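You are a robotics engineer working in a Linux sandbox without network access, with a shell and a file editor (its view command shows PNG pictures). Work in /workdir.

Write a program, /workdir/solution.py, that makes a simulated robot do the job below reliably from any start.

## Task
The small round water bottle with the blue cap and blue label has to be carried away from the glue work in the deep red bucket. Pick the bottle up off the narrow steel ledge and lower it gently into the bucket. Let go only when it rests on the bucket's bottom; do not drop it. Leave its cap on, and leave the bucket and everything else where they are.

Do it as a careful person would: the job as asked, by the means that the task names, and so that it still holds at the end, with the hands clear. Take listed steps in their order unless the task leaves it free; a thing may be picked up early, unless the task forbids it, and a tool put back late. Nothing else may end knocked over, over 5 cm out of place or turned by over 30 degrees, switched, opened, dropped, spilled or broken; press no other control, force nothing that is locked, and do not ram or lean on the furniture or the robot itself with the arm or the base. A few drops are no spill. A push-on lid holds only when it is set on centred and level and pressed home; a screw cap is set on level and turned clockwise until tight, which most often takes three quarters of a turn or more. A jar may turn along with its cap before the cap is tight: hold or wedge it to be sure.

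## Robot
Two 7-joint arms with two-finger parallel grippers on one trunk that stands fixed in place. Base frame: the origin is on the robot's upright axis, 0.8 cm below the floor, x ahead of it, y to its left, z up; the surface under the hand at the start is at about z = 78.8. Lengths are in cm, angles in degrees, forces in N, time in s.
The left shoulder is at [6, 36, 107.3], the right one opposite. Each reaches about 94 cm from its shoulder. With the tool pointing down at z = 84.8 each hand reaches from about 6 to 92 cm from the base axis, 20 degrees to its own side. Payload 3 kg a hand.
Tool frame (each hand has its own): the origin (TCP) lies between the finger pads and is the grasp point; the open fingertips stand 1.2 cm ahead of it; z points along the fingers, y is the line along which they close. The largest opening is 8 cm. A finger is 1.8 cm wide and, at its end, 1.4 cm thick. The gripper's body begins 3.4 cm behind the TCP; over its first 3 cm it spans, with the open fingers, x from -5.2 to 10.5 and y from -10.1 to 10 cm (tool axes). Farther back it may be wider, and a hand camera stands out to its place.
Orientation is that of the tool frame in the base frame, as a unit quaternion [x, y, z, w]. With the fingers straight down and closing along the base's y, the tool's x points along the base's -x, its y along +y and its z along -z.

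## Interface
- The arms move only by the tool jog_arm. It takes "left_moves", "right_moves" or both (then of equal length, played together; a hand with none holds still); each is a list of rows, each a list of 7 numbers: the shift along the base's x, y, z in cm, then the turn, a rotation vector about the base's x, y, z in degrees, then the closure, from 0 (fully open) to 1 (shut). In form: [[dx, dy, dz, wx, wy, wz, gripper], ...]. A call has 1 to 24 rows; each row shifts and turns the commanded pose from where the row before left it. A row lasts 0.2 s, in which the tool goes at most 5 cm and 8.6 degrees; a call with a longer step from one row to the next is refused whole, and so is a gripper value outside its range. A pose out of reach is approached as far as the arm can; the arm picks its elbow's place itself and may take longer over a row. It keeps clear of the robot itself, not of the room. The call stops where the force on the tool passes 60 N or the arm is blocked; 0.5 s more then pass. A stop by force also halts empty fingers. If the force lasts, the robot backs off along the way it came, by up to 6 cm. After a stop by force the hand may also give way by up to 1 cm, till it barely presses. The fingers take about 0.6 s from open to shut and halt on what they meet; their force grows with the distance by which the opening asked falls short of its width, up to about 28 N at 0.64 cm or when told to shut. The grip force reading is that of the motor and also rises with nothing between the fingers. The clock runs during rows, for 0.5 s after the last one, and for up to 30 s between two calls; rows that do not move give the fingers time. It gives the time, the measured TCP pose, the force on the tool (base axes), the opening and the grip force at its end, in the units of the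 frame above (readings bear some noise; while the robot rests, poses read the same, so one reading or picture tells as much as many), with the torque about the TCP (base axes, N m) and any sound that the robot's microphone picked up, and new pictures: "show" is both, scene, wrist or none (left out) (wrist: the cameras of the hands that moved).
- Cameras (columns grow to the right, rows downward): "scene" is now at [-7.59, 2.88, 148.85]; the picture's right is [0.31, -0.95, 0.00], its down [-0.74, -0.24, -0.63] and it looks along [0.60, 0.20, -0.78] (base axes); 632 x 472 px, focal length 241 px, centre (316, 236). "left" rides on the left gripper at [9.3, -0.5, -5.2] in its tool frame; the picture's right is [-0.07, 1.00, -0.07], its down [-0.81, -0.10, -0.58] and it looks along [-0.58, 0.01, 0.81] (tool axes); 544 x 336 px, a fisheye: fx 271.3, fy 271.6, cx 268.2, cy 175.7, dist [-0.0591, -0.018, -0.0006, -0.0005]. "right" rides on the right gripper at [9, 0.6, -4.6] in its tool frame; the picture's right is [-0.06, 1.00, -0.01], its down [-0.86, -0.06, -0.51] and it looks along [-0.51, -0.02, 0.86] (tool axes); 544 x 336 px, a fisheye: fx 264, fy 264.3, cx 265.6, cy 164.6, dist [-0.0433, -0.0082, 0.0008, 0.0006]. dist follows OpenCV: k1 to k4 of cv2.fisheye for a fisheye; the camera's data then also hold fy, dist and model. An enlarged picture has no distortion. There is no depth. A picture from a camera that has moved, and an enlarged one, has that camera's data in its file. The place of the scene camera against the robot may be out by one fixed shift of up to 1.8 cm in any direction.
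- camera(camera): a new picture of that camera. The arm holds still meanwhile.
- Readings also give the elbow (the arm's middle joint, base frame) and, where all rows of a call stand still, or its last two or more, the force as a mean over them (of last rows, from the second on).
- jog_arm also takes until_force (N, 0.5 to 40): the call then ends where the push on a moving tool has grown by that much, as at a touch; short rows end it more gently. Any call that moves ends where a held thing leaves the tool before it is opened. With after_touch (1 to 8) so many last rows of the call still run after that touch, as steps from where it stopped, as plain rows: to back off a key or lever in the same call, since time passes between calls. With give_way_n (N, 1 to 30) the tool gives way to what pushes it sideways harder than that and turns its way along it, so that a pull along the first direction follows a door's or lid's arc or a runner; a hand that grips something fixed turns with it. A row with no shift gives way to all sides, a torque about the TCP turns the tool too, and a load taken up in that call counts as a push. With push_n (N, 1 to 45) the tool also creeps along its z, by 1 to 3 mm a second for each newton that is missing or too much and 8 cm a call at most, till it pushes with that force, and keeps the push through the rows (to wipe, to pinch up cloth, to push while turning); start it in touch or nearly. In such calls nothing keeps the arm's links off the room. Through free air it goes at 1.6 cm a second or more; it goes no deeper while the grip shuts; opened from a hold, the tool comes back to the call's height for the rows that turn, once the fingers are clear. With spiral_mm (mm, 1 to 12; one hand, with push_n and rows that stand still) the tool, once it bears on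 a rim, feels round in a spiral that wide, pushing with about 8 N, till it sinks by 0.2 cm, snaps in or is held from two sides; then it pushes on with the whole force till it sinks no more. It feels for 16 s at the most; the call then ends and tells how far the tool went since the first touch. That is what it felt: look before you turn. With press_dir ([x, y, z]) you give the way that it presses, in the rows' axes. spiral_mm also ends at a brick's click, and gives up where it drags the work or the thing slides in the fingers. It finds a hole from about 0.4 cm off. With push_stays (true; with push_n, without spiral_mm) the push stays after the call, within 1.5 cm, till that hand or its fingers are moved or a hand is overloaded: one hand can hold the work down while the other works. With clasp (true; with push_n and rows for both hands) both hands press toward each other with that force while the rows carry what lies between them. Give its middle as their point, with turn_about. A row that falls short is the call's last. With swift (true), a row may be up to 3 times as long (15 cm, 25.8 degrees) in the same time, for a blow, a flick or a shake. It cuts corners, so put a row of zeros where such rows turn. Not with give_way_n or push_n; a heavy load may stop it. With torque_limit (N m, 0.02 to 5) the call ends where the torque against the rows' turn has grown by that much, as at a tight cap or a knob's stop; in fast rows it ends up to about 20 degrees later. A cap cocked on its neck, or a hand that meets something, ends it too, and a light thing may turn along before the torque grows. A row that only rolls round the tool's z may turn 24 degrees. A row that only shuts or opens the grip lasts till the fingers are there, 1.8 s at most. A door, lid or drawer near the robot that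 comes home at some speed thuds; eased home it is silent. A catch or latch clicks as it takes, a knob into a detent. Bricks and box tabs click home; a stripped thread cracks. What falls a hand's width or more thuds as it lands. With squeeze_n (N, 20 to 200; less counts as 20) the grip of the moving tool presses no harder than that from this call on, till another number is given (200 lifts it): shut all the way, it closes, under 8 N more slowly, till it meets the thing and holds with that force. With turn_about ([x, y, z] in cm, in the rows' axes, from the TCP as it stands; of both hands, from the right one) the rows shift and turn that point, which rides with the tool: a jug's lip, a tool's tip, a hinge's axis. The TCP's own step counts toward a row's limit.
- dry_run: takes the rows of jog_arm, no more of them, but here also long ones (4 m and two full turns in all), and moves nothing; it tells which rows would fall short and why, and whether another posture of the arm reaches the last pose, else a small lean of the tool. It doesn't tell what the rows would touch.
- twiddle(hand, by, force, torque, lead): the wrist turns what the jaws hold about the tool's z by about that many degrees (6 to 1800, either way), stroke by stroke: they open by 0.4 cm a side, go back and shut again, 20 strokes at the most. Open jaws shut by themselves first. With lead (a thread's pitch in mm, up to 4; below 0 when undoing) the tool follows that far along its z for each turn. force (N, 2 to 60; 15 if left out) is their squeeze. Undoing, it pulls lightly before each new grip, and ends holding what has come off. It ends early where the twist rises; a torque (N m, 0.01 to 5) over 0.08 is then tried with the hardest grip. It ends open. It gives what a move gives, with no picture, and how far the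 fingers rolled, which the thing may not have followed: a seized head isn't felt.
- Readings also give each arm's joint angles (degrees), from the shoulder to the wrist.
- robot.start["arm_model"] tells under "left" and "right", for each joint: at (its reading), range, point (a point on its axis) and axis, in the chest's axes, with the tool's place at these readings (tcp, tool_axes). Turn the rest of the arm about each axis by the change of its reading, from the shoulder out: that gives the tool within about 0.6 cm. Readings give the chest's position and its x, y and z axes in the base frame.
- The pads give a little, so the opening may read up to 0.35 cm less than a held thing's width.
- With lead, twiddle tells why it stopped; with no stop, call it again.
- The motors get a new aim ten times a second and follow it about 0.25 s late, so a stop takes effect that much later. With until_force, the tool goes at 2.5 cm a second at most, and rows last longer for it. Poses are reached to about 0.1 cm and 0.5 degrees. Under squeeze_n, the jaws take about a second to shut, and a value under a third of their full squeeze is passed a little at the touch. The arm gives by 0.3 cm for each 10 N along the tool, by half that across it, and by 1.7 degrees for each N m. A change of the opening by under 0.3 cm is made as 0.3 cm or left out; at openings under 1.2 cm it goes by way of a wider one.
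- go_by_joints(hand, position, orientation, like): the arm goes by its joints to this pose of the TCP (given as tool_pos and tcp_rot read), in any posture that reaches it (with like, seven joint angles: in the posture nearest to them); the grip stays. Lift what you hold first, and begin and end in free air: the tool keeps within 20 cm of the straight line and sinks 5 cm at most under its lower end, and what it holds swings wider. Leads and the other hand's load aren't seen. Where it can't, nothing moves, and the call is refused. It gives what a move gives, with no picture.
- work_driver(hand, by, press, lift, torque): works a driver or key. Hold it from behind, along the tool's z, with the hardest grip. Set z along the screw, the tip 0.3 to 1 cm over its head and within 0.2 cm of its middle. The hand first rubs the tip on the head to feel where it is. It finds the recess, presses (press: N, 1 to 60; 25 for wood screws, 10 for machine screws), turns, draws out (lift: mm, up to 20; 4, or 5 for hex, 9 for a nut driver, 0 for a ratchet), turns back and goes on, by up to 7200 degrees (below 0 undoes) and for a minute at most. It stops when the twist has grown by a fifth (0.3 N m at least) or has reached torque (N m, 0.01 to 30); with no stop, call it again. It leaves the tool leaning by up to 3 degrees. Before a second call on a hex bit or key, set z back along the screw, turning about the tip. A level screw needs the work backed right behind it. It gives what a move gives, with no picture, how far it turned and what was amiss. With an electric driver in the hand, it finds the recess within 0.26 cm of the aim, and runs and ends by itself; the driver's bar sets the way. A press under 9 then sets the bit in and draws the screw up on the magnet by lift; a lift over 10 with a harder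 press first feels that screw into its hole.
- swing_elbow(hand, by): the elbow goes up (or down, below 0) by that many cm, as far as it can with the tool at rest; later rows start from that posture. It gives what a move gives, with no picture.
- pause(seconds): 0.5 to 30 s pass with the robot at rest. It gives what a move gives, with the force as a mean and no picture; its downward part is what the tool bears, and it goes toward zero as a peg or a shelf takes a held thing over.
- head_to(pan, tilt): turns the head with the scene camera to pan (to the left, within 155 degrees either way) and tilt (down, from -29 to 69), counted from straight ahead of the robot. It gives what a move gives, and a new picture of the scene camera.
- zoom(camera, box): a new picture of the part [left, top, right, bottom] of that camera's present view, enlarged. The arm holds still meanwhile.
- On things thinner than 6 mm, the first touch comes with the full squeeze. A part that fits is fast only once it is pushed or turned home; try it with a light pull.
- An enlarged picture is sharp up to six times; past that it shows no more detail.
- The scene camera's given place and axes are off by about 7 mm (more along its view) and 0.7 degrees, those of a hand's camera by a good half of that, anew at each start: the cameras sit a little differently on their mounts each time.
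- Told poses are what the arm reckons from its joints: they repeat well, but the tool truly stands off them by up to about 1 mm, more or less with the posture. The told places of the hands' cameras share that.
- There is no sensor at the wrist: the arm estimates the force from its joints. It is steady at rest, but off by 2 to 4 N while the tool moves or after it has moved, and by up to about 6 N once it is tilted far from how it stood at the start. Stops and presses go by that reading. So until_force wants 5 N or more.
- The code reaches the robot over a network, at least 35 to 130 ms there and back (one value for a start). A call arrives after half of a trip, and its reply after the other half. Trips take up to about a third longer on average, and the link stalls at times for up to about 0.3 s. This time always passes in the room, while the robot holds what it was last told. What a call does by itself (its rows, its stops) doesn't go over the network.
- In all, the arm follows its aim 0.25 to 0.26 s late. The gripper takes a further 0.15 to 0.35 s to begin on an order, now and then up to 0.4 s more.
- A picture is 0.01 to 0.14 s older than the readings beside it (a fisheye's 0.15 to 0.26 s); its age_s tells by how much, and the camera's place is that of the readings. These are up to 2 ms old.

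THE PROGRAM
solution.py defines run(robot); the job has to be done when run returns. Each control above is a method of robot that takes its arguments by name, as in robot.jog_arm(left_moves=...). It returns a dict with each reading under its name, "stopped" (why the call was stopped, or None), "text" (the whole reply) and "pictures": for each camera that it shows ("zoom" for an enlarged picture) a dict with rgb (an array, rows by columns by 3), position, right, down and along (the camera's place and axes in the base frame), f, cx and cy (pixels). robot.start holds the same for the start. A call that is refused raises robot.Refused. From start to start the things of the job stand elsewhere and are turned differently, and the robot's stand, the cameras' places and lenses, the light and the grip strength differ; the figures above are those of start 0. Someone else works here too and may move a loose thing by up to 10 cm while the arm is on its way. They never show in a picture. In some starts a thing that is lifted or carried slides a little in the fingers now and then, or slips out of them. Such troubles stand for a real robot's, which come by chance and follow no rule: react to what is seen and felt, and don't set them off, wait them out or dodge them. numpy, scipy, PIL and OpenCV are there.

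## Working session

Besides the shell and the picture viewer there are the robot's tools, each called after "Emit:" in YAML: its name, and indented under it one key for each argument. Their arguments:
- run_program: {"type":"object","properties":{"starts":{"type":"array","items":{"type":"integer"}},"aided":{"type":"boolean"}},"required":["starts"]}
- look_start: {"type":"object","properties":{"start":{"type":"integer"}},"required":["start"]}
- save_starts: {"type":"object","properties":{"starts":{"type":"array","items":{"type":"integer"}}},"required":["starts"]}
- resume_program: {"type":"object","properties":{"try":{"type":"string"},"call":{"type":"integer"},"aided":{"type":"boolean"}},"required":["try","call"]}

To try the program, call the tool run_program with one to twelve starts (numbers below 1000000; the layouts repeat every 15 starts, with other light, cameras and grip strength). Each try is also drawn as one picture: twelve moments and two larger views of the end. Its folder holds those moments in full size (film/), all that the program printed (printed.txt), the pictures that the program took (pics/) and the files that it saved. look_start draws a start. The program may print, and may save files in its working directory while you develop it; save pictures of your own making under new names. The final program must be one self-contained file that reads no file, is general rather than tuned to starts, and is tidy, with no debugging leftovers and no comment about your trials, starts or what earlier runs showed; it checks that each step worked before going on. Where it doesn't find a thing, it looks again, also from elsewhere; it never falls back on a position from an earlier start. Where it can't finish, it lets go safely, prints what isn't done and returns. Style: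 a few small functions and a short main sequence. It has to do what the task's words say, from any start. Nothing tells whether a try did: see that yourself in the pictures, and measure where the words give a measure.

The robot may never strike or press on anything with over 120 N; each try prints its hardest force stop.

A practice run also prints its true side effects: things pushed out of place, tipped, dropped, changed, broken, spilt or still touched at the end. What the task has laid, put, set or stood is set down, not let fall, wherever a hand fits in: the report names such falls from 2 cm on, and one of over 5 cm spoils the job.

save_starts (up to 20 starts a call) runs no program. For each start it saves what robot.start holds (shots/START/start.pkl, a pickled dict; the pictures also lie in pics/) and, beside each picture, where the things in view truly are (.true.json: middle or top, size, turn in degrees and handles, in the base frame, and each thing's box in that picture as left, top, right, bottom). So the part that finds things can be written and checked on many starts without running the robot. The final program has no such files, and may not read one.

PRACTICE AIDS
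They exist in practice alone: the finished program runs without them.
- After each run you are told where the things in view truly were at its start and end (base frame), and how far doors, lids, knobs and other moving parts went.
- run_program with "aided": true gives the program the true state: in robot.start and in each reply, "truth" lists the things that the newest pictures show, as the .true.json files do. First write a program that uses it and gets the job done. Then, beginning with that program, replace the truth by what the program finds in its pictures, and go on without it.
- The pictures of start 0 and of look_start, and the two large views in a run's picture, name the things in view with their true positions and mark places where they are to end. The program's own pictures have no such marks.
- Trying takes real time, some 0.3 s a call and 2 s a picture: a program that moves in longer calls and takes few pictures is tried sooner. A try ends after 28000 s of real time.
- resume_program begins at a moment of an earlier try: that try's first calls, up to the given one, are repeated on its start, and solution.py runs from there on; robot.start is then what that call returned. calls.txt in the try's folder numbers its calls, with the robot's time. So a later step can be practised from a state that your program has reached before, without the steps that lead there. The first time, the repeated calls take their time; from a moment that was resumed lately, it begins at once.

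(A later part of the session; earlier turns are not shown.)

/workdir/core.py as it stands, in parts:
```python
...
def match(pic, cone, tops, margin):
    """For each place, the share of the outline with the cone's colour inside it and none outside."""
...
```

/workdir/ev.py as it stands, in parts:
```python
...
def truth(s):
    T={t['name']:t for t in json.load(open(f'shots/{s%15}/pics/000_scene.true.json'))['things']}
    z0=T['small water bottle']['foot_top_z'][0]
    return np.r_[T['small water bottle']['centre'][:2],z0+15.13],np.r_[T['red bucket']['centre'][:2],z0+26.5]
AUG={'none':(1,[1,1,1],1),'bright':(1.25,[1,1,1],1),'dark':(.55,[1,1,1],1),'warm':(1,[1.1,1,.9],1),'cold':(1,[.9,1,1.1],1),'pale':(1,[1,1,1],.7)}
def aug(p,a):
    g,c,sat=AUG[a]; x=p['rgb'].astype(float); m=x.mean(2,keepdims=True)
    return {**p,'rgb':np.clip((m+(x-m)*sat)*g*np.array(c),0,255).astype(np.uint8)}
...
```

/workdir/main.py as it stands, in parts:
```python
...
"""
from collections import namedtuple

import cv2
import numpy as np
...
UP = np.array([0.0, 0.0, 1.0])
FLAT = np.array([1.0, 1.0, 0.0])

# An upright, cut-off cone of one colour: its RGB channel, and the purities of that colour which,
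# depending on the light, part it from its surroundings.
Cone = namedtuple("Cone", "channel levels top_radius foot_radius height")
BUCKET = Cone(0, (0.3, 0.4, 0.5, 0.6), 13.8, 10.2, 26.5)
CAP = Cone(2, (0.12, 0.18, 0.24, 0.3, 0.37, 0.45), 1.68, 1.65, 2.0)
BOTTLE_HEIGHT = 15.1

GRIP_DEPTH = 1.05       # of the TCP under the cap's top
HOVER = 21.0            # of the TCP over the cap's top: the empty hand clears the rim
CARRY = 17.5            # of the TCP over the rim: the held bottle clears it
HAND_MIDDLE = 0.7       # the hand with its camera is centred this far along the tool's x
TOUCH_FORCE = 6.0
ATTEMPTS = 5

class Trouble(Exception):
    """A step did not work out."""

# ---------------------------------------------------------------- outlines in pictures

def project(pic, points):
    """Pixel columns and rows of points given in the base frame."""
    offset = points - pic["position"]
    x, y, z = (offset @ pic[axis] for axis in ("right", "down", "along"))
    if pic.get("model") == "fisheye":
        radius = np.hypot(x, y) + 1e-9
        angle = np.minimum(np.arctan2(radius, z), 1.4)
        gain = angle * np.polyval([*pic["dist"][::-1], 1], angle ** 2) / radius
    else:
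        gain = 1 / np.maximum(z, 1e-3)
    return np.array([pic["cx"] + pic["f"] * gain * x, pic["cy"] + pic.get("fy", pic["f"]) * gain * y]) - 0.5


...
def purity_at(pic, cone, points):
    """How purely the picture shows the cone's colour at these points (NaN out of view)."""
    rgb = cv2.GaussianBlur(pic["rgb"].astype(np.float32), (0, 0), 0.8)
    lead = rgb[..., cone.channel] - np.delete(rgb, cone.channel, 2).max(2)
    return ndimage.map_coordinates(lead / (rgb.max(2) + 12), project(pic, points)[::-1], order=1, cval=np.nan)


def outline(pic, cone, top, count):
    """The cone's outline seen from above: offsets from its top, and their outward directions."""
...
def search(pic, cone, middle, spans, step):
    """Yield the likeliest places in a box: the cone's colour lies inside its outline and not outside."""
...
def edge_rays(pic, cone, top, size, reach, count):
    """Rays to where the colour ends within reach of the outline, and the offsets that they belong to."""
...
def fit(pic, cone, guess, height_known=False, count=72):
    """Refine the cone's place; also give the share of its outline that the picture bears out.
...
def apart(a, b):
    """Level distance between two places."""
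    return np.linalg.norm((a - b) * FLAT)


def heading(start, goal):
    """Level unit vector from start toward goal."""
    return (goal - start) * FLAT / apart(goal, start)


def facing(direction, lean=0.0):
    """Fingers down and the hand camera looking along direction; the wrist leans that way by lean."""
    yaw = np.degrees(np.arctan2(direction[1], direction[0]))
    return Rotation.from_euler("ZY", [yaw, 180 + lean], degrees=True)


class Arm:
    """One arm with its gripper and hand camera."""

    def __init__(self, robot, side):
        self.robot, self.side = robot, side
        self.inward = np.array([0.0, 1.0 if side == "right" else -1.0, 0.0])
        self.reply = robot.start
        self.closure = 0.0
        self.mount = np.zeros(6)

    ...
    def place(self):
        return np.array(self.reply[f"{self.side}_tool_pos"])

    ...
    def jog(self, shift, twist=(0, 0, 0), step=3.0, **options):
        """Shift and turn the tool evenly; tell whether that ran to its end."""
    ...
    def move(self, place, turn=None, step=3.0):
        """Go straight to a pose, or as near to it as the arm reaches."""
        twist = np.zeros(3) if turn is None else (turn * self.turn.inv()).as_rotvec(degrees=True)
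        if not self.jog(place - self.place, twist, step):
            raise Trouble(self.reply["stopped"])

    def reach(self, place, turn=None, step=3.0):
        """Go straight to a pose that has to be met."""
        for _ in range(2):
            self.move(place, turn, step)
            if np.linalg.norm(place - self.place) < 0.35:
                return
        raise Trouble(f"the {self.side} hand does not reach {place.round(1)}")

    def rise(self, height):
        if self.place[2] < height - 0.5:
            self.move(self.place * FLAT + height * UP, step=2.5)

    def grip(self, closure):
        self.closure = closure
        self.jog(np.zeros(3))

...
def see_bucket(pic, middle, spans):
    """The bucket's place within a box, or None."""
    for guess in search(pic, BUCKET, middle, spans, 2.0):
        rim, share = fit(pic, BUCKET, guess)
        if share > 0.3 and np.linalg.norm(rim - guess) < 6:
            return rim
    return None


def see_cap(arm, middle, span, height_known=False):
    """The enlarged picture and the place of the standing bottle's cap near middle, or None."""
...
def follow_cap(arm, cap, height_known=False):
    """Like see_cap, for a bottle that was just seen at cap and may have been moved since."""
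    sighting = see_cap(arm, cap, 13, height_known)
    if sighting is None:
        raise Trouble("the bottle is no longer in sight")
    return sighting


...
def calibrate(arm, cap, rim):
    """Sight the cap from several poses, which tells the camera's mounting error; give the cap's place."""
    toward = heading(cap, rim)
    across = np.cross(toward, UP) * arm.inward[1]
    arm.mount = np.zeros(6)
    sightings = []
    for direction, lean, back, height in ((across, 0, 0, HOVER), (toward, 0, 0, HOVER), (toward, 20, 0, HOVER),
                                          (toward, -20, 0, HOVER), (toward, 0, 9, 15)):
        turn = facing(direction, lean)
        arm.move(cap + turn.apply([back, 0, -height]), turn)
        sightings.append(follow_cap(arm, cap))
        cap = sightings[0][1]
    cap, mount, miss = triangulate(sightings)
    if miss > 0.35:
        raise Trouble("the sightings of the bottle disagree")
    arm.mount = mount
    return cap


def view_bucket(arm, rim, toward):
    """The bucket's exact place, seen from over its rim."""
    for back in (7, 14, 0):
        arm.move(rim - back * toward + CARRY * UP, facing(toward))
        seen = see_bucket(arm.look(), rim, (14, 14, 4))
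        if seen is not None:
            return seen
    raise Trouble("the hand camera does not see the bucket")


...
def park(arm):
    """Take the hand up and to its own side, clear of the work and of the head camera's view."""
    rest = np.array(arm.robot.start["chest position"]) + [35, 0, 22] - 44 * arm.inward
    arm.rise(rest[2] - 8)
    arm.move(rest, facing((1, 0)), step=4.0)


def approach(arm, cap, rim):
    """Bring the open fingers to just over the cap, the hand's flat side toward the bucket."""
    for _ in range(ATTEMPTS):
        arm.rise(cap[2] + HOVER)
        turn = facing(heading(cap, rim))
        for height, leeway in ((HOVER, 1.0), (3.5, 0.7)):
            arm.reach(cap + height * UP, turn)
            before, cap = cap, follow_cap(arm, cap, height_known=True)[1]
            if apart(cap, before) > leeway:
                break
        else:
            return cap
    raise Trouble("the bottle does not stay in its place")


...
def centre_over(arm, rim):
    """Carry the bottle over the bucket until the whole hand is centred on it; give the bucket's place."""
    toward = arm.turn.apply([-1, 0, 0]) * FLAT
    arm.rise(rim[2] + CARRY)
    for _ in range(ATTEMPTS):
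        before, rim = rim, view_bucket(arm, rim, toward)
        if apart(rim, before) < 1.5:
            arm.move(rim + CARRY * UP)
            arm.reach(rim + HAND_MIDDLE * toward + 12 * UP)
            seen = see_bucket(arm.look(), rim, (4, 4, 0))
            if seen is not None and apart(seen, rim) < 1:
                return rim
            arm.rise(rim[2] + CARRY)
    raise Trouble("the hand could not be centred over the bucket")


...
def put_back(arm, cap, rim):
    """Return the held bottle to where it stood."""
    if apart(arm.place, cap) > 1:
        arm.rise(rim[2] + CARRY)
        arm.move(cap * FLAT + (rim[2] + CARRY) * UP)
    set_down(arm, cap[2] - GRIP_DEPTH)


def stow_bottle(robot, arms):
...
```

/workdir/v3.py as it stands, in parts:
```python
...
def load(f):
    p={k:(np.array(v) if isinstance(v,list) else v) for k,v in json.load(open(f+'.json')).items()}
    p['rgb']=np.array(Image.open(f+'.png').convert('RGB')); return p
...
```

View /workdir/m.png

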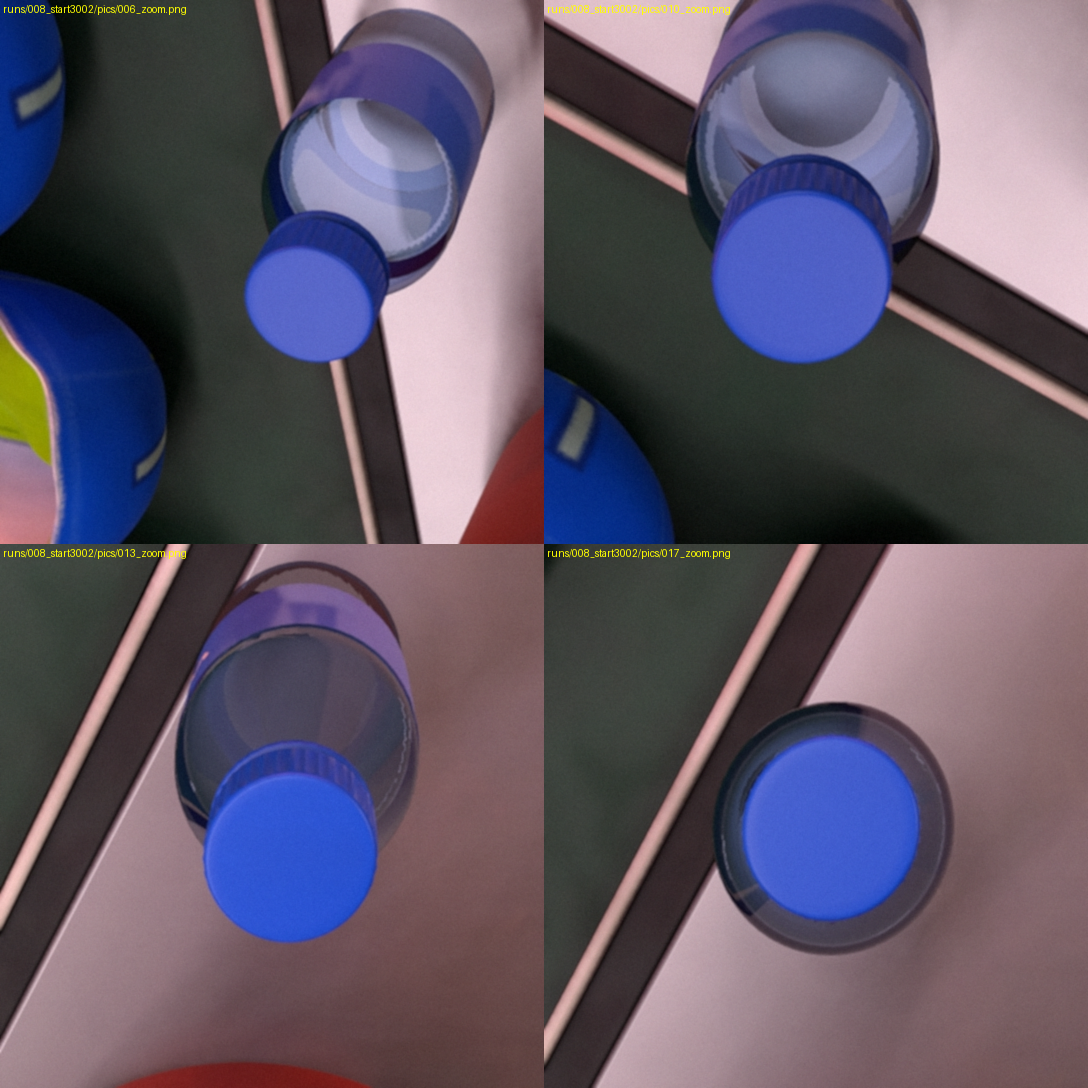

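```bash
cd /workdir && cat > t.py <<'E'
from main import *
import pickle
np.set_printoptions(precision=2,suppress=True,linewidth=200)
L=pickle.load(open('runs/008_start3002/log.pkl','rb'))
ims=[]
for n in (12,15):
    _,name,k,r=L[n-1]; p=r['pictures']['zoom']
    print(k,{a:b for a,b in p.items() if a!='rgb'})
    cap=np.array([65.0,-7.13,92.45])
    im=p['rgb'].copy()
    off,_=outline(p,CAP,cap,72)
    for u,v in project(p,cap+off).T: cv2.circle(im,(int(u),int(v)),1,(255,255,0),-1)
    g=np.array([65.06,-6.57,92.33])
    rays,o=edge_rays(p,CAP,g,1,18*0.045*1.3,72)
    for u,v in project(p,p['position']+rays).T: cv2.circle(im,(int(u),int(v)),2,(255,0,0),-1)
    e,q=fit(p,CAP,g); print(e,q)
    off,_=outline(p,CAP,e,72)
    for u,v in project(p,e+off).T: cv2.circle(im,(int(u),int(v)),1,(0,255,0),-1)
    ims.append(im)
cv2.imwrite('m.png',np.hstack(ims)[...,::-1])
E
python t.py
```

```text
{'camera': 'right', 'box': [248, 36, 339, 128]} {'position': array([ 70.  , -14.86, 118.22]), 'right': array([-0.84, -0.53, -0.08]), 'down': array([-0.47,  0.64,  0.61]), 'along': array([-0.27,  0.55, -0.79]), 'f': 1359.2, 'cx': 172.7, 'cy': 759.6, 'age_s': 0.198}
[65.   -7.13 92.47] 1.0
{'camera': 'right', 'box': [249, 41, 340, 132]} {'position': array([ 64.74,  -6.85, 119.85]), 'right': array([-0.83, -0.55, -0.08]), 'down': array([-0.55,  0.78,  0.3 ]), 'along': array([-0.1 ,  0.3 , -0.95]), 'f': 1396.2, 'cx': 165.1, 'cy': 744.7, 'age_s': 0.174}
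[65.18 -6.98 96.23] 0.4583333333333333
```

View /workdir/m.png

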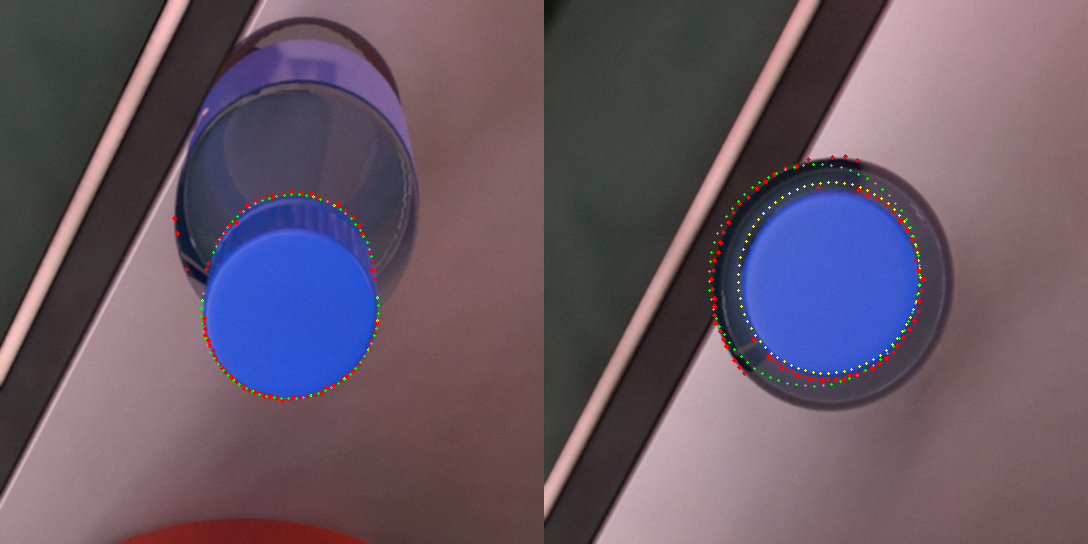

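```bash
cd /workdir && cp main.py main_v1.py && time python ev.py 006 007 008 | grep -v "bucket" ; sed -i 's|    return ndimage.map_coordinates(lead / (rgb.max(2) + 12)|    return ndimage.map_coordinates(lead.clip(0) / (rgb.max(2) + 12)|' main.py; echo; time python ev.py 006 007 008
```

```text
false          none    n=28 mean 0.30 worst 0.54 @(3002, 18) minq 0.00 @(32, 8)
false          bright  n=29 mean 0.31 worst 0.54 @(32, 22) minq 0.00 @(32, 8)
false          dark    n=27 mean 0.28 worst 0.53 @(32, 42) minq 0.00 @(32, 8)
false          warm    n=29 mean 0.25 worst 0.53 @(32, 42) minq 0.00 @(32, 8)
false          cold    n=27 mean 0.28 worst 0.54 @(32, 12) minq 0.00 @(32, 7)
false          pale    n=29 mean 0.24 worst 0.53 @(32, 12) minq 0.00 @(32, 6)
search         none    n=241 mean 0.04 worst 9.00 @(108, 24) minq 1.00 @(20, 5)
search         bright  n=241 mean 0.32 worst 9.00 @(32, 5) minq 1.00 @(20, 5)
search         dark    n=241 mean 0.04 worst 9.00 @(108, 24) minq 1.00 @(20, 5)
search         warm    n=241 mean 0.05 worst 9.00 @(108, 24) minq 1.00 @(20, 5)
search         cold    n=241 mean 0.05 worst 9.00 @(108, 24) minq 1.00 @(20, 5)
search         pale    n=241 mean 0.04 worst 9.00 @(108, 24) minq 1.00 @(20, 5)
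zoom           none    n=238 mean 0.71 worst 4.37 @(3002, 41) minq 0.47 @(3002, 15)
zoom           bright  n=238 mean 0.74 worst 6.05 @(32, 15) minq 0.42 @(108, 15)
zoom           dark    n=238 mean 0.70 worst 4.18 @(3002, 41) minq 0.43 @(3002, 15)
zoom           warm    n=238 mean 0.71 worst 4.47 @(3002, 41) minq 0.46 @(3002, 41)
zoom           cold    n=238 mean 0.65 worst 1.75 @(105, 6) minq 0.76 @(3002, 20)
zoom           pale    n=238 mean 0.68 worst 3.95 @(3002, 20) minq 0.44 @(3002, 15)

camera bucket  none    n=111 mean 0.46 worst 1.53 @(32, 36) minq 0.51 @(11010, 39)
camera bucket  bright  n=111 mean 0.46 worst 1.53 @(32, 36) minq 0.53 @(24, 39)
camera bucket  dark    n=111 mean 0.46 worst 1.50 @(32, 36) minq 0.51 @(11010, 39)
camera bucket  warm    n=111 mean 0.46 worst 1.51 @(32, 36) minq 0.50 @(4003, 39)
camera bucket  cold    n=111 mean 0.45 worst 1.52 @(32, 36) minq 0.51 @(1000, 39)
camera bucket  pale    n=111 mean 0.46 worst 1.52 @(32, 36) minq 0.53 @(24, 39)
false          none    n=26 mean 0.26 worst 0.51 @(32, 38) minq 0.00 @(32, 6)
false          bright  n=27 mean 0.27 worst 0.56 @(3002, 39) minq 0.00 @(32, 6)
false          dark    n=26 mean 0.25 worst 0.49 @(3002, 38) minq 0.00 @(32, 6)
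false          warm    n=29 mean 0.25 worst 0.50 @(32, 38) minq 0.00 @(32, 8)
false          cold    n=27 mean 0.28 worst 0.51 @(32, 38) minq 0.00 @(32, 7)
false          pale    n=27 mean 0.24 worst 0.49 @(3002, 38) minq 0.00 @(32, 6)
head_to bucket none    n=35 mean 1.45 worst 3.31 @(1000, 3) minq 0.61 @(24, 3)
head_to bucket bright  n=35 mean 1.45 worst 3.33 @(1000, 3) minq 0.61 @(24, 3)
head_to bucket dark    n=35 mean 1.44 worst 3.29 @(1000, 3) minq 0.61 @(24, 3)
head_to bucket warm    n=35 mean 1.45 worst 3.29 @(1000, 3) minq 0.60 @(103, 3)
head_to bucket cold    n=35 mean 1.46 worst 3.32 @(1000, 3) minq 0.62 @(24, 3)
head_to bucket pale    n=35 mean 1.46 worst 3.38 @(1000, 3) minq 0.64 @(24, 3)
search         none    n=241 mean 0.04 worst 9.00 @(108, 24) minq 1.00 @(20, 5)
search         bright  n=241 mean 0.32 worst 9.00 @(32, 5) minq 1.00 @(20, 5)
search         dark    n=241 mean 0.04 worst 9.00 @(108, 24) minq 1.00 @(20, 5)
search         warm    n=241 mean 0.05 worst 9.00 @(108, 24) minq 1.00 @(20, 5)
search         cold    n=241 mean 0.05 worst 9.00 @(108, 24) minq 1.00 @(20, 5)
search         pale    n=241 mean 0.04 worst 9.00 @(108, 24) minq 1.00 @(20, 5)
zoom           none    n=238 mean 0.61 worst 1.76 @(30, 6) minq 0.78 @(108, 6)
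zoom           bright  n=238 mean 0.65 worst 5.99 @(32, 15) minq 0.42 @(108, 15)
zoom           dark    n=238 mean 0.61 worst 1.73 @(30, 6) minq 0.78 @(108, 6)
zoom           warm    n=238 mean 0.59 worst 1.66 @(30, 6) minq 0.68 @(101, 6)
zoom           cold    n=238 mean 0.64 worst 3.31 @(3002, 20) minq 0.53 @(3002, 20)
zoom           pale    n=238 mean 0.61 worst 1.73 @(30, 6) minq 0.78 @(108, 6)
real	3m11.391s
user	6m3.067s
sys	0m12.048s

real	3m10.713s
user	6m2.771s
sys	0m11.380s
```

```bash
cd /workdir && nproc && cat > t.py <<'E'
from main import *
from ev import aug
import pickle
ims=[]
for f,n,a in (('008_start3002',20,'cold'),('007_start108',15,'bright'),('007_start32',15,'bright'),('007_start108',24,'none'),('007_start108',6,'none'),('007_start101',6,'warm')):
    L=pickle.load(open(f'runs/{f}/log.pkl','rb'))
    p=aug(list(L[n-1][3]['pictures'].values())[0],a)
    rgb=cv2.GaussianBlur(p['rgb'].astype(np.float32),(0,0),.8)
    lead=(rgb[...,2]-rgb[...,:2].max(2)).clip(0)
    pu=lead/(rgb.max(2)+12)
    col=[p['rgb'],cv2.applyColorMap((pu*400).clip(0,255).astype(np.uint8),cv2.COLORMAP_JET)[...,::-1],cv2.applyColorMap((lead*2).clip(0,255).astype(np.uint8),cv2.COLORMAP_JET)[...,::-1]]
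    ims.append(np.vstack([cv2.resize(c,(260,260),interpolation=cv2.INTER_AREA) for c in col]))
cv2.imwrite('m.png',np.hstack(ims)[...,::-1])
E
python t.py
```

```text
2
```

View /workdir/m.png

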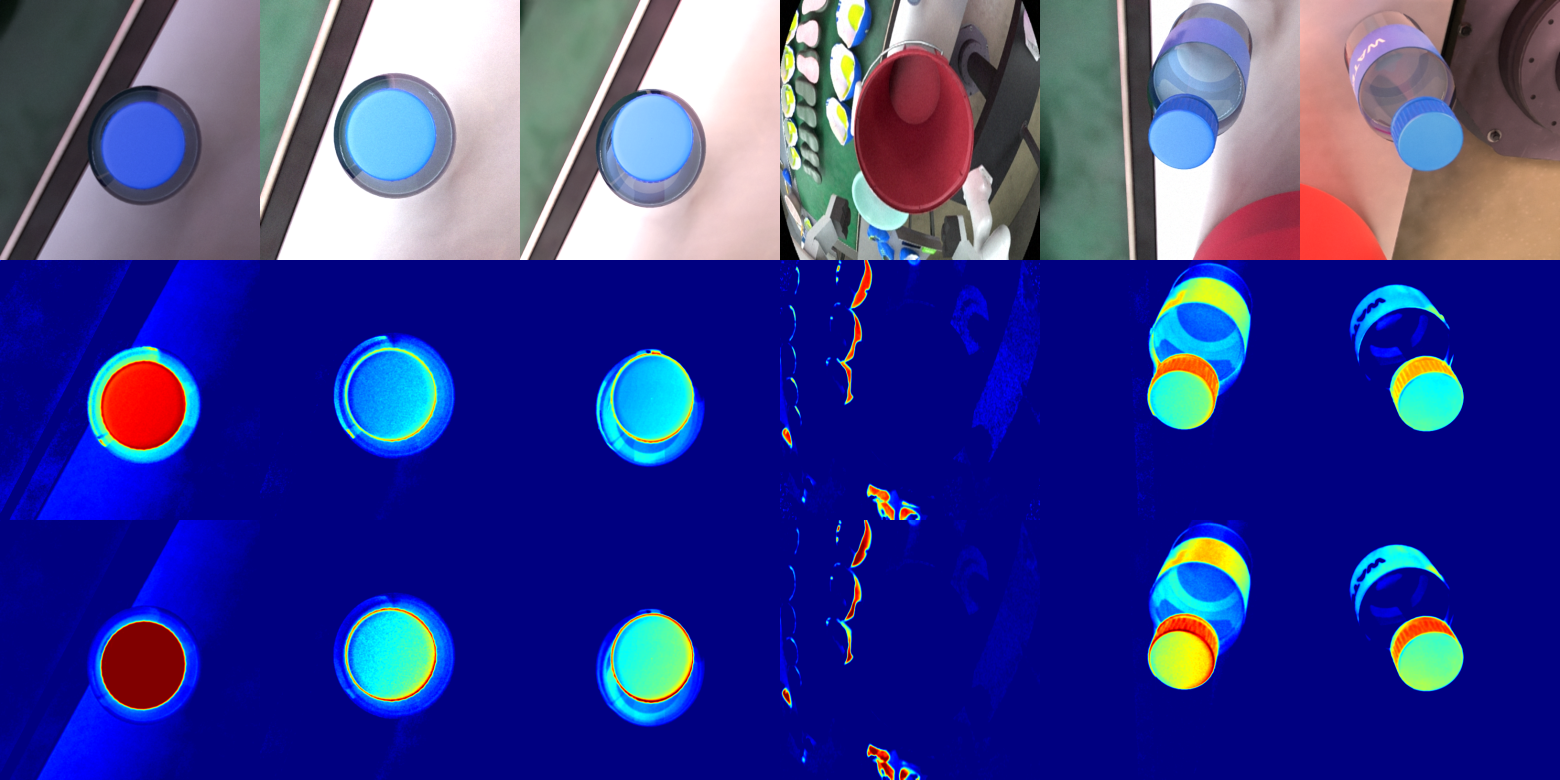

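```bash
cd /workdir && cat > ev2.py <<'E'
import os; os.environ['OMP_NUM_THREADS']='1'; os.environ['OPENBLAS_NUM_THREADS']='1'
import main
from main import *
from ev import aug,AUG,truth
import pickle,glob,re,sys
from multiprocessing import Pool
K=[12]
_c={}
def purity_at(pic,cone,points):
    if pic.get('_k')!=K[0]:
        rgb = cv2.GaussianBlur(pic["rgb"].astype(np.float32), (0, 0), 0.8)
        m=np.maximum(rgb[...,0],rgb[...,1])
        pic['_m']=(rgb[...,2]-m).clip(0)/(np.maximum(m,rgb[...,2])+K[0])*(200+K[0])/212; pic['_k']=K[0]
    return ndimage.map_coordinates(pic['_m'], project(pic, points)[::-1], order=1, cval=np.nan)
main.purity_at=purity_at
def job(f):
    cv2.setNumThreads(1)
    s=int(re.search(r'start(\d+)',f)[1]); cap,rim=truth(s); out=[]
    held=False; st=None; first=True
    for n,name,k,r in pickle.load(open(f,'rb'))[:50]:
        if name=='jog_arm': st=r; held=held or r['right_finger_gap']<5
        if name not in('camera','zoom') or held: continue
        p0=list(r['pictures'].values())[0]
        if apart(np.array(st['right_tool_pos']),rim)<11: continue
        for a in AUG:
          p=aug(p0,a)
          for kk in (12,60,150,1000):
            K[0]=kk
            if name=='camera':
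                sp=28 if first else 13
                G=list(search(p,CAP,cap+([-8,-6,2] if first else [3,3,.5]),(sp,sp,0),.4))
                rk=[i for i,g in enumerate(G) if apart(g,cap)<3]
                out.append(('search',kk,a,s,n,rk[0] if rk else 9,1))
            elif np.linalg.norm(project(p,cap)-272)<120:
                e,q=fit(p,CAP,cap+[.2,.2,0]); out.append(('zoom',kk,a,s,n,np.linalg.norm(e-cap),q))
            else:
                d=p['along']+p['right']*(272-p['cx'])/p['f']+p['down']*(272-p['cy'])/p['f']
                e,q=fit(p,CAP,p['position']+d*(cap[2]-p['position'][2])/d[2])
                if apart(e,cap)>3: out.append(('false',kk,a,s,n,q,q))
        if name=='camera': first=False
    return out
if __name__=='__main__':
    with Pool() as P: O=sum(P.map(job,sorted(sum((glob.glob(f'runs/{g}_*/log.pkl') for g in sys.argv[1:]),[])),1),[])
    for key in sorted({o[:3] for o in O}):
        X=[o for o in O if o[:3]==key]
        w=max(X,key=lambda o:o[5]); l=min(X,key=lambda o:o[6])
        print(*key,f'mean {np.mean([o[5] for o in X]):.2f} worst {w[5]:.2f} @{w[3:5]}',f'minq {l[6]:.2f} @{l[3:5]} meanq {np.mean([o[6] for o in X]):.3f}' if key[0]=='zoom' else '')
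E
time python ev2.py 006 007 008
```

```text
false 12 bright mean 0.27 worst 0.56 @(3002, 39) 
false 12 cold mean 0.28 worst 0.51 @(32, 38) 
false 12 dark mean 0.25 worst 0.49 @(3002, 38) 
false 12 none mean 0.26 worst 0.51 @(32, 38) 
false 12 pale mean 0.24 worst 0.49 @(3002, 38) 
false 12 warm mean 0.25 worst 0.50 @(32, 38) 
false 60 bright mean 0.25 worst 0.49 @(3002, 38) 
false 60 cold mean 0.25 worst 0.49 @(3002, 17) 
false 60 dark mean 0.25 worst 0.50 @(3002, 38) 
false 60 none mean 0.27 worst 0.49 @(3002, 38) 
false 60 pale mean 0.25 worst 0.50 @(3002, 38) 
false 60 warm mean 0.26 worst 0.49 @(3002, 38) 
false 150 bright mean 0.26 worst 0.47 @(3002, 17) 
false 150 cold mean 0.25 worst 0.49 @(3002, 17) 
false 150 dark mean 0.22 worst 0.47 @(3002, 17) 
false 150 none mean 0.25 worst 0.49 @(3002, 38) 
false 150 pale mean 0.23 worst 0.47 @(3002, 17) 
false 150 warm mean 0.24 worst 0.49 @(3002, 38) 
false 1000 bright mean 0.22 worst 0.47 @(3002, 17) 
false 1000 cold mean 0.21 worst 0.47 @(3002, 17) 
false 1000 dark mean 0.17 worst 0.47 @(3002, 17) 
false 1000 none mean 0.20 worst 0.47 @(3002, 17) 
false 1000 pale mean 0.17 worst 0.47 @(32, 22) 
false 1000 warm mean 0.17 worst 0.47 @(33, 9) 
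search 12 bright mean 0.29 worst 9.00 @(32, 5) 
search 12 cold mean 0.01 worst 1.00 @(108, 5) 
search 12 dark mean 0.00 worst 0.00 @(20, 5) 
search 12 none mean 0.00 worst 0.00 @(20, 5) 
search 12 pale mean 0.00 worst 0.00 @(20, 5) 
search 12 warm mean 0.01 worst 2.00 @(8007, 8) 
search 60 bright mean 0.24 worst 9.00 @(32, 21) 
search 60 cold mean 0.00 worst 1.00 @(108, 5) 
search 60 dark mean 0.00 worst 0.00 @(20, 5) 
search 60 none mean 0.00 worst 0.00 @(20, 5) 
search 60 pale mean 0.00 worst 0.00 @(20, 5) 
search 60 warm mean 0.00 worst 0.00 @(20, 5) 
search 150 bright mean 0.20 worst 9.00 @(108, 5) 
search 150 cold mean 0.00 worst 0.00 @(20, 5) 
search 150 dark mean 0.00 worst 0.00 @(20, 5) 
search 150 none mean 0.00 worst 0.00 @(20, 5) 
search 150 pale mean 0.00 worst 0.00 @(20, 5) 
search 150 warm mean 0.00 worst 0.00 @(20, 5) 
search 1000 bright mean 0.16 worst 9.00 @(108, 5) 
search 1000 cold mean 0.00 worst 0.00 @(20, 5) 
search 1000 dark mean 0.00 worst 0.00 @(20, 5) 
search 1000 none mean 0.00 worst 0.00 @(20, 5) 
search 1000 pale mean 0.00 worst 0.00 @(20, 5) 
search 1000 warm mean 0.00 worst 0.00 @(20, 5) 
zoom 12 bright mean 0.65 worst 5.99 @(32, 15) minq 0.42 @(108, 15) meanq 0.949
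zoom 12 cold mean 0.64 worst 3.31 @(3002, 20) minq 0.53 @(3002, 20) meanq 0.953
zoom 12 dark mean 0.61 worst 1.73 @(30, 6) minq 0.78 @(108, 6) meanq 0.959
zoom 12 none mean 0.61 worst 1.76 @(30, 6) minq 0.78 @(108, 6) meanq 0.958
zoom 12 pale mean 0.61 worst 1.73 @(30, 6) minq 0.78 @(108, 6) meanq 0.958
zoom 12 warm mean 0.59 worst 1.66 @(30, 6) minq 0.68 @(101, 6) meanq 0.957
zoom 60 bright mean 0.63 worst 5.90 @(32, 15) minq 0.64 @(108, 6) meanq 0.951
zoom 60 cold mean 0.62 worst 1.58 @(105, 6) minq 0.81 @(108, 6) meanq 0.957
zoom 60 dark mean 0.59 worst 1.52 @(30, 6) minq 0.82 @(108, 6) meanq 0.961
zoom 60 none mean 0.60 worst 1.57 @(30, 6) minq 0.81 @(108, 6) meanq 0.959
zoom 60 pale mean 0.60 worst 1.58 @(30, 6) minq 0.79 @(108, 6) meanq 0.960
zoom 60 warm mean 0.58 worst 1.59 @(30, 6) minq 0.67 @(101, 6) meanq 0.959
zoom 150 bright mean 0.62 worst 5.89 @(32, 15) minq 0.61 @(108, 6) meanq 0.954
zoom 150 cold mean 0.60 worst 1.50 @(32, 9) minq 0.82 @(103, 9) meanq 0.964
zoom 150 dark mean 0.58 worst 1.49 @(32, 9) minq 0.74 @(103, 9) meanq 0.970
zoom 150 none mean 0.59 worst 1.51 @(32, 9) minq 0.83 @(103, 9) meanq 0.964
zoom 150 pale mean 0.59 worst 1.50 @(32, 9) minq 0.81 @(4003, 9) meanq 0.966
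zoom 150 warm mean 0.68 worst 26.52 @(32, 18) minq 0.00 @(32, 18) meanq 0.960
zoom 1000 bright mean 0.66 worst 4.43 @(7006, 9) minq 0.60 @(108, 6) meanq 0.960
zoom 1000 cold mean 0.68 worst 4.43 @(7006, 9) minq 0.62 @(5004, 9) meanq 0.961
zoom 1000 dark mean 0.67 worst 4.50 @(7006, 9) minq 0.65 @(5004, 9) meanq 0.951
zoom 1000 none mean 0.65 worst 4.40 @(106, 9) minq 0.64 @(7006, 9) meanq 0.962
zoom 1000 pale mean 0.66 worst 4.52 @(7006, 9) minq 0.67 @(24, 9) meanq 0.959
zoom 1000 warm mean 0.57 worst 1.48 @(32, 9) minq 0.67 @(101, 6) meanq 0.958
real	3m27.957s
user	6m7.478s
sys	0m33.906s
```

```bash
cd /workdir && grep -h triangulate runs/00[78]_*/dbg.txt | sed 's/.*miss//' | sort | tail -3 | tr '\n' ' '; echo; python - <<'E'
import re,glob,collections
D=collections.defaultdict(list)
for f in glob.glob('/workdir/runs/00[78]_*/dbg.txt'):
    if '3002' in f: continue
    n=None
    for l in open(f):
        m=re.match(r'(\d+) ',l)
        if m: n=int(m[1])
        if 'fit ch' in l: D[n].append(float(l.split()[-1]))
for n in sorted(D): print(n,len(D[n]),min(D[n]),round(sum(D[n])/len(D[n]),2))
E
sed -n '/approach/,$p' runs/008_start4003/dbg.txt
```

```text
 0.11  0.14  0.14 
3 23 0.62 0.73
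6 23 0.76 0.98
9 23 0.97 1.0
12 23 0.97 1.0
15 23 0.97 1.0
18 23 0.89 0.9
21 23 0.85 0.88
24 23 0.81 0.86
27 23 0.99 1.0
30 23 0.89 0.91
36 23 0.65 0.74
39 23 0.49 0.58
47 23 0.9 0.95
>> approach
25 right 30.1 [50.97, -6.96, 114.66] [0.1, -0.1, -0.4] 7.99 0.0  
26 camera
27 zoom
   fit ch2 guess [50.93 -6.95 93.68] -> [50.93 -6.95 93.68] 1.00
28 right 32.4 [50.9, -6.92, 97.21] [0.0, -1.7, 1.0] 7.99 0.1  
29 camera
30 zoom
   fit ch2 guess [50.93 -7.35 93.68] -> [50.84 -7.01 93.68] 0.92
>> pick_up
31 right 34.4 [50.89, -7.04, 92.62] [0.9, -0.7, -0.2] 7.99 0.0  
32 right 35.8 [50.88, -7.04, 92.66] [1.7, -0.9, -0.1] 3.3 66.5  
33 right 37.0 [50.85, -7.04, 94.62] [-0.2, -0.8, -2.2] 3.3 67.2  
>> centre_over
34 right 40.0 [50.84, -7.08, 122.5] [-0.7, -0.1, -2.8] 3.3 67.0  
>> view_bucket
35 right 41.6 [51.21, 6.76, 122.56] [0.5, -1.9, -1.6] 3.3 66.8  
36 camera
   fit ch0 guess [ 51.14  13.79 105.02] -> [ 51.22  13.74 105.01] 0.75
37 right 43.0 [51.13, 13.74, 122.47] [0.5, -2.1, -1.7] 3.3 67.2  
38 right 44.0 [51.22, 14.49, 117.05] [-0.4, -0.9, -1.9] 3.3 67.1  
39 camera
   fit ch0 guess [ 51.22  13.74 105.01] -> [ 50.99  13.85 105.06] 0.53
>> set_down
40 right 47.8 [51.19, 14.51, 95.53] [1.8, -1.1, -2.2] 3.3 66.5  
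41 right 51.5 [51.25, 14.53, 93.07] [0.8, -0.8, -0.2] 3.3 67.4 ["stopped in row 16 (right hand): the force on the tool changed by as much as was asked; the commanded pose now lies on the row's line, as far along as the tool got"] 
42 right 52.9 [51.23, 14.52, 93.07] [0.6, -0.8, -0.4] 3.3 67.6 ["stopped in row 4 (right hand): the force on the tool changed by as much as was asked; the commanded pose now lies on the row's line, as far along as the tool got"] 
43 right 54.3 [51.23, 14.52, 93.07] [0.8, -0.8, -0.3] 7.99 0.1  
>> withdraw
44 right 56.0 [51.2, 14.47, 97.09] [0.4, -0.8, -0.5] 7.99 0.0  
45 right 58.2 [51.26, 14.44, 116.96] [1.3, -2.1, -0.2] 7.99 0.1  
46 camera
47 zoom
   fit ch2 guess [51.23 14.52 94.12] -> [51.13 14.53 94.57] 0.96
```

```bash
cd /workdir && python - <<'E'
s=open('main.py').read()
def rep(a,b):
    global s
    assert s.count(a)==1,(s.count(a),a)
    s=s.replace(a,b)
rep('from collections import namedtuple\n','from collections import namedtuple\nfrom contextlib import suppress\n')
rep('''# An upright, cut-off cone of one colour: its RGB channel, and the purities of that colour which,
# depending on the light, part it from its surroundings.
Cone = namedtuple("Cone", "channel levels top_radius foot_radius height")
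BUCKET = Cone(0, (0.3, 0.4, 0.5, 0.6), 13.8, 10.2, 26.5)
CAP = Cone(2, (0.12, 0.18, 0.24, 0.3, 0.37, 0.45), 1.68, 1.65, 2.0)
''','''# An upright, cut-off cone of one colour: its RGB channel, how much dark shades of it are discounted,
# and the purities of that colour which, depending on the light, part it from its surroundings.
Cone = namedtuple("Cone", "channel discount levels top_radius foot_radius height")
BUCKET = Cone(0, 16, (0.3, 0.4, 0.5, 0.6), 13.8, 10.2, 26.5)
CAP = Cone(2, 60, (0.12, 0.18, 0.24, 0.3, 0.37, 0.45), 1.68, 1.65, 2.0)
''')
rep('''GRIP_DEPTH = 1.05       # of the TCP under the cap's top
HOVER = 21.0            # of the TCP over the cap's top: the empty hand clears the rim
CARRY = 17.5            # of the TCP over the rim: the held bottle clears it
HAND_MIDDLE = 0.7       # the hand with its camera is centred this far along the tool's x
''','''GRIP_DEPTH = 1.05               # of the TCP under the cap's top
HOVER = 21.0                    # of the TCP over the cap's top: the empty hand clears the rim
CARRY = 17.5                    # of the TCP over the rim: the held bottle clears it
WRIST_ROOM = 6.7                # from the tool's axis to the rim, on the hand's flat side
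HAND_MIDDLE = (0.7, 0, -6.5)    # of the hand's widest part with its camera, in tool axes
''')
rep('''    lead = rgb[..., cone.channel] - np.delete(rgb, cone.channel, 2).max(2)
    return ndimage.map_coordinates(lead.clip(0) / (rgb.max(2) + 12), project(pic, points)[::-1], order=1, cval=np.nan)
''','''    peak = rgb.max(2)
    purity = (peak - np.delete(rgb, cone.channel, 2).max(2)) / (peak + cone.discount * (1 - peak / 255))
    return ndimage.map_coordinates(purity, project(pic, points)[::-1], order=1, cval=np.nan)
''')
rep('''    def rise(self, height):
        if self.place[2] < height - 0.5:
            self.move(self.place * FLAT + height * UP, step=2.5)
''','''    def rise(self, height):
        if self.place[2] < height - 0.5:
            self.move(behind(self.place, self.turn, height), step=2.5)
''')
rep('''class Arm:
''','''def behind(place, turn, height):
    """Where the TCP comes to at that height when it backs off from a pose along the tool's axis."""
    axis = turn.apply(UP)
    return place + axis * (height - place[2]) / axis[2]


class Arm:
''')
rep('''        sightings.append(follow_cap(arm, cap))
        cap = sightings[0][1]
    cap, mount''','''        sighting = see_cap(arm, cap, 13)
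        if sighting is not None:
            sightings.append(sighting)
            cap = sightings[0][1]
    if len(sightings) < 4:
        raise Trouble("the bottle was sighted from too few poses")
    cap, mount''')
rep('''def view_bucket(arm, rim, toward):
    """The bucket's exact place, seen from over its rim."""
    for back in (7, 14, 0):
        arm.move(rim - back * toward + CARRY * UP, facing(toward))
''','''def view_bucket(arm, rim):
    """The bucket's exact place, seen from over its rim."""
    arm.rise(rim[2] + CARRY)
    for back in (7, 14, 0):
        arm.move(rim + arm.turn.apply([back, 0, 0]) * FLAT + CARRY * UP)
''')
rep('''def approach(arm, cap, rim):
    """Bring the open fingers to just over the cap, the hand's flat side toward the bucket."""
    for _ in range(ATTEMPTS):
        arm.rise(cap[2] + HOVER)
        turn = facing(heading(cap, rim))
        for height, leeway in ((HOVER, 1.0), (3.5, 0.7)):
            arm.reach(cap + height * UP, turn)
''','''def grip_turn(cap, rim):
    """The hand's flat side faces the bucket, and the wrist leans away from a rim that is too near."""
    lack = max(0.0, BUCKET.top_radius + WRIST_ROOM - apart(cap, rim))
    lean = np.degrees(np.arctan2(lack, rim[2] - cap[2] + GRIP_DEPTH))
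    return facing(heading(cap, rim), -min(lean, 15))


def approach(arm, cap, rim):
    """Bring the open fingers to just over the cap, following the bottle if it is moved."""
    for _ in range(ATTEMPTS):
        arm.rise(cap[2] + HOVER)
        turn = grip_turn(cap, rim)
        for height, leeway in ((HOVER, 1.0), (3.5, 0.7)):
            arm.reach(behind(cap - GRIP_DEPTH * UP, turn, cap[2] + height), turn)
''')
rep('''    toward = arm.turn.apply([-1, 0, 0]) * FLAT
    arm.rise(rim[2] + CARRY)
    for _ in range(ATTEMPTS):
        before, rim = rim, view_bucket(arm, rim, toward)
        if apart(rim, before) < 1.5:
            arm.move(rim + CARRY * UP)
            arm.reach(rim + HAND_MIDDLE * toward + 12 * UP)
''','''    for _ in range(ATTEMPTS):
        before, rim = rim, view_bucket(arm, rim)
        if apart(rim, before) < 1.5:
            arm.move(rim + CARRY * UP)
            arm.reach(rim - arm.turn.apply(HAND_MIDDLE) * FLAT + 12 * UP)
''')
rep('''                return rim
            arm.rise(rim[2] + CARRY)
''','''                return rim
''')
rep('''        arm.move(cap * FLAT + (rim[2] + CARRY) * UP)
    set_down''','''        arm.move(behind(cap, arm.turn, rim[2] + CARRY))
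        arm.move(cap + 2 * UP, step=1.5)
    set_down''')
rep('''    arm.rise(rim[2] + CARRY)
    rim = view_bucket(arm, rim, heading(cap, rim))
''','''    rim = view_bucket(arm, rim)
''')
rep('''    for _ in range(ATTEMPTS):
        try:
            stow_bottle(robot, arms)
            print("Done: the bottle stands in the bucket.")
            return
        except (Trouble, robot.Refused) as trouble:
            print(f"Setback: {trouble}.")
    print("Not done: the bottle has not been set down in the bucket.")
''','''    outcome = "Not done: the bottle has not been seen standing in the bucket."
    for _ in range(ATTEMPTS):
        try:
            stow_bottle(robot, arms)
            outcome = "Done: the bottle stands in the bucket."
            break
        except (Trouble, robot.Refused) as trouble:
            print(f"Setback: {trouble}.")
    for arm in arms:
        with suppress(Trouble, robot.Refused):
            park(arm)
    print(outcome)
''')
open('main.py','w').write(s)
E
cat > disturb_tail.py <<'E'


# ======== development only: the robot itself stages a disturbance, chosen by the start's head angle hash
_state={'done':False}
def _mode(robot):
    import os,re
    key=round(robot.start['right_tool_pos'][0],1)
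    return _state.setdefault('mode',MODES[int(abs(robot.start['pictures']['scene']['rgb'].astype(int).sum()))%len(MODES)])
def _shift_bottle(arm,cap,rim,new):
    p,t=arm.place,arm.turn
    cap=_approach(arm,cap,rim) ; arm.rise(cap[2]+HOVER)
    turn=grip_turn(new,rim)
    if apart(new,rim)<apart(cap,rim): turn=facing(heading(cap,rim),-18)
    else: turn=facing(heading(cap,rim))
    arm.reach(behind(cap-GRIP_DEPTH*UP,turn,cap[2]+HOVER),turn)
    arm.reach(cap-GRIP_DEPTH*UP,step=1.5); arm.grip(1); arm.move(arm.place+1*UP,step=.5)
    arm.reach(arm.place+(new-cap)*FLAT,step=1); arm.jog(-1.5*UP,step=.2,until_force=6); arm.grip(0)
    arm.rise(cap[2]+HOVER); arm.move(behind(p,t,max(p[2],cap[2]+HOVER)),t); arm.reach(p,t)
    print('staged: bottle to',new.round(1),'d',apart(new,rim).round(1))
_approach=approach
def approach(arm,cap,rim):
    m=_mode(arm.robot); tw=heading(cap,rim)
    if not _state['done']:
        print('mode',m)
        if m[0]=='near':
            _state['done']=True; _shift_bottle(arm,cap,rim,cap+tw*(apart(cap,rim)-m[1]))
        if m[0]=='late':
            _state['done']=True; cap=_approach(arm,cap,rim); _shift_bottle(arm,cap,rim,cap-tw*m[1]); return cap
    return _approach(arm,cap,rim)
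_centre=centre_over
def centre_over(arm,rim):
    m=_mode(arm.robot)
    if not _state['done']:
        if m[0]=='slip':
            _state['done']=True; arm.grip(0); arm.move(arm.place+2*UP); arm.grip(1)
        if m[0]=='bucket':
            _state['done']=True; return _centre(arm,rim+m[1])
        if m[0]=='fail':
            _state['done']=True; _centre(arm,rim); raise Trouble('staged')
    return _centre(arm,rim)
E
cat main.py debug_tail.py disturb_tail.py > solution.py; echo "MODES=[('near',17),('near',18.5),('near',16.3)]" >> solution.py; python -c "import solution"
```

```text
(no output)
```

Emit:
run_program:
  starts: [3002,4003,11010,9008]
  aided: true

```text
start 3002: the program ran to its end; ended at 88 s after 70 calls; force stops 0; side effects: none; picture: runs/009_start3002/film.png
truly, at the start (base frame, cm): small water bottle middle [65.5, -7.1, 84.4], turned 132.0 degrees; red bucket middle [54.0, 12.4, 90.3], turned 94.0 degrees; screw cap middle [65.5, -7.1, 91.4], turned 132.0 degrees; red bucket handle middle [67.2, 13.3, 100.8], turned to 93.0 degrees (shut 93.0, open -93.0)
truly, at the end (base frame, cm): small water bottle middle [53.1, 13.4, 84.8], turned 132.0 degrees; red bucket middle [54.0, 12.4, 90.3], turned 94.0 degrees; small white box middle [65.8, -66.2, 115.7], turned 85.0 degrees
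truly, parts that move: red bucket handle turns from 93 (shut) to -93 (open) degrees: 93 at the start, 93 to 93 on the way, 93 at the end; ninth entry curtain strip turns from 0 (shut) to 60 (open) degrees: -0 at the start, -0 to -0 on the way, -0 at the end; eighth entry curtain strip turns from 0 (shut) to 60 (open) degrees: -0 at the start, -0 to -0 on the way, -0 at the end
mode ('near', 18.5)
staged: bottle to [63.6 -3.9 92.1] d 18.5
Done: the bottle stands in the bucket.

start 4003: the program ran to its end; ended at 90 s after 70 calls; force stops 0; side effects: none; picture: runs/009_start4003/film.png
truly, at the start (base frame, cm): small water bottle middle [50.9, -7.0, 86.1], turned -43.0 degrees; red bucket middle [51.1, 14.0, 91.9], turned 87.0 degrees; red bucket handle middle [64.4, 13.2, 102.5], turned to 93.0 degrees (shut 93.0, open -93.0); screw cap middle [50.9, -7.0, 93.0], turned -43.0 degrees
truly, at the end (base frame, cm): small water bottle middle [51.2, 15.6, 86.5], turned -42.0 degrees; red bucket middle [51.1, 14.0, 91.9], turned 87.0 degrees; small white box middle [53.2, -65.7, 117.4], turned 79.0 degrees; bottle of cleaner middle [67.6, -66.1, 126.6], turned 147.0 degrees
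truly, parts that move: red bucket handle turns from 93 (shut) to -93 (open) degrees: 93 at the start, 93 to 93 on the way, 93 at the end; ninth entry curtain strip turns from 0 (shut) to 60 (open) degrees: -0 at the start, -0 to -0 on the way, -0 at the end
mode ('near', 18.5)
staged: bottle to [51.  -4.7 93.7] d 18.5
Done: the bottle stands in the bucket.

start 11010: the program ran to its end; ended at 88 s after 72 calls; force stops 0; side effects: none; picture: runs/009_start11010/film.png
truly, at the start (base frame, cm): small water bottle middle [46.2, -17.9, 86.2], turned -91.0 degrees; red bucket middle [51.5, 10.9, 92.0], turned -87.0 degrees; red bucket handle middle [38.3, 10.3, 102.6], turned to 93.0 degrees (shut 93.0, open -93.0); screw cap middle [46.2, -17.9, 93.1], turned -91.0 degrees
truly, at the end (base frame, cm): small water bottle middle [52.3, 14.7, 86.6], turned -91.0 degrees; red bucket middle [51.8, 12.7, 92.0], turned -87.0 degrees; small white box middle [64.4, -64.5, 117.4], turned 106.0 degrees; red bucket handle middle [38.6, 12.2, 102.6], turned to 93.0 degrees (shut 93.0, open -93.0)
truly, parts that move: red bucket handle turns from 93 (shut) to -93 (open) degrees: 93 at the start, 93 to 93 on the way, 93 at the end; ninth entry curtain strip turns from 0 (shut) to 60 (open) degrees: -0 at the start, -0 to -0 on the way, -0 at the end
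mode ('near', 16.3)
staged: bottle to [48.6 -5.2 93.5] d 16.3
Done: the bottle stands in the bucket.

start 9008: the program ran to its end; ended at 90 s after 70 calls; force stops 0; side effects: none; picture: runs/009_start9008/film.png
truly, at the start (base frame, cm): small water bottle middle [45.0, -2.3, 86.2], turned 18.0 degrees; red bucket middle [49.4, 18.4, 92.1], turned 95.0 degrees; red bucket handle middle [62.6, 19.5, 102.7], turned to 93.0 degrees (shut 93.0, open -93.0); screw cap middle [45.0, -2.3, 93.2], turned 18.0 degrees; brush in the cup middle [57.6, -31.5, 87.1], turned 22.0 degrees
truly, at the end (base frame, cm): small water bottle middle [49.7, 20.3, 86.6], turned 18.0 degrees; red bucket middle [49.4, 18.4, 92.1], turned 95.0 degrees; small white box middle [62.2, -60.2, 120.7], turned 85.0 degrees; bottle of cleaner middle [77.2, -58.5, 126.7], turned 155.0 degrees
truly, parts that move: red bucket handle turns from 93 (shut) to -93 (open) degrees: 93 at the start, 93 to 93 on the way, 93 at the end
mode ('near', 18.5)
staged: bottle to [45.5  0.2 93.8] d 18.5
Done: the bottle stands in the bucket.
```

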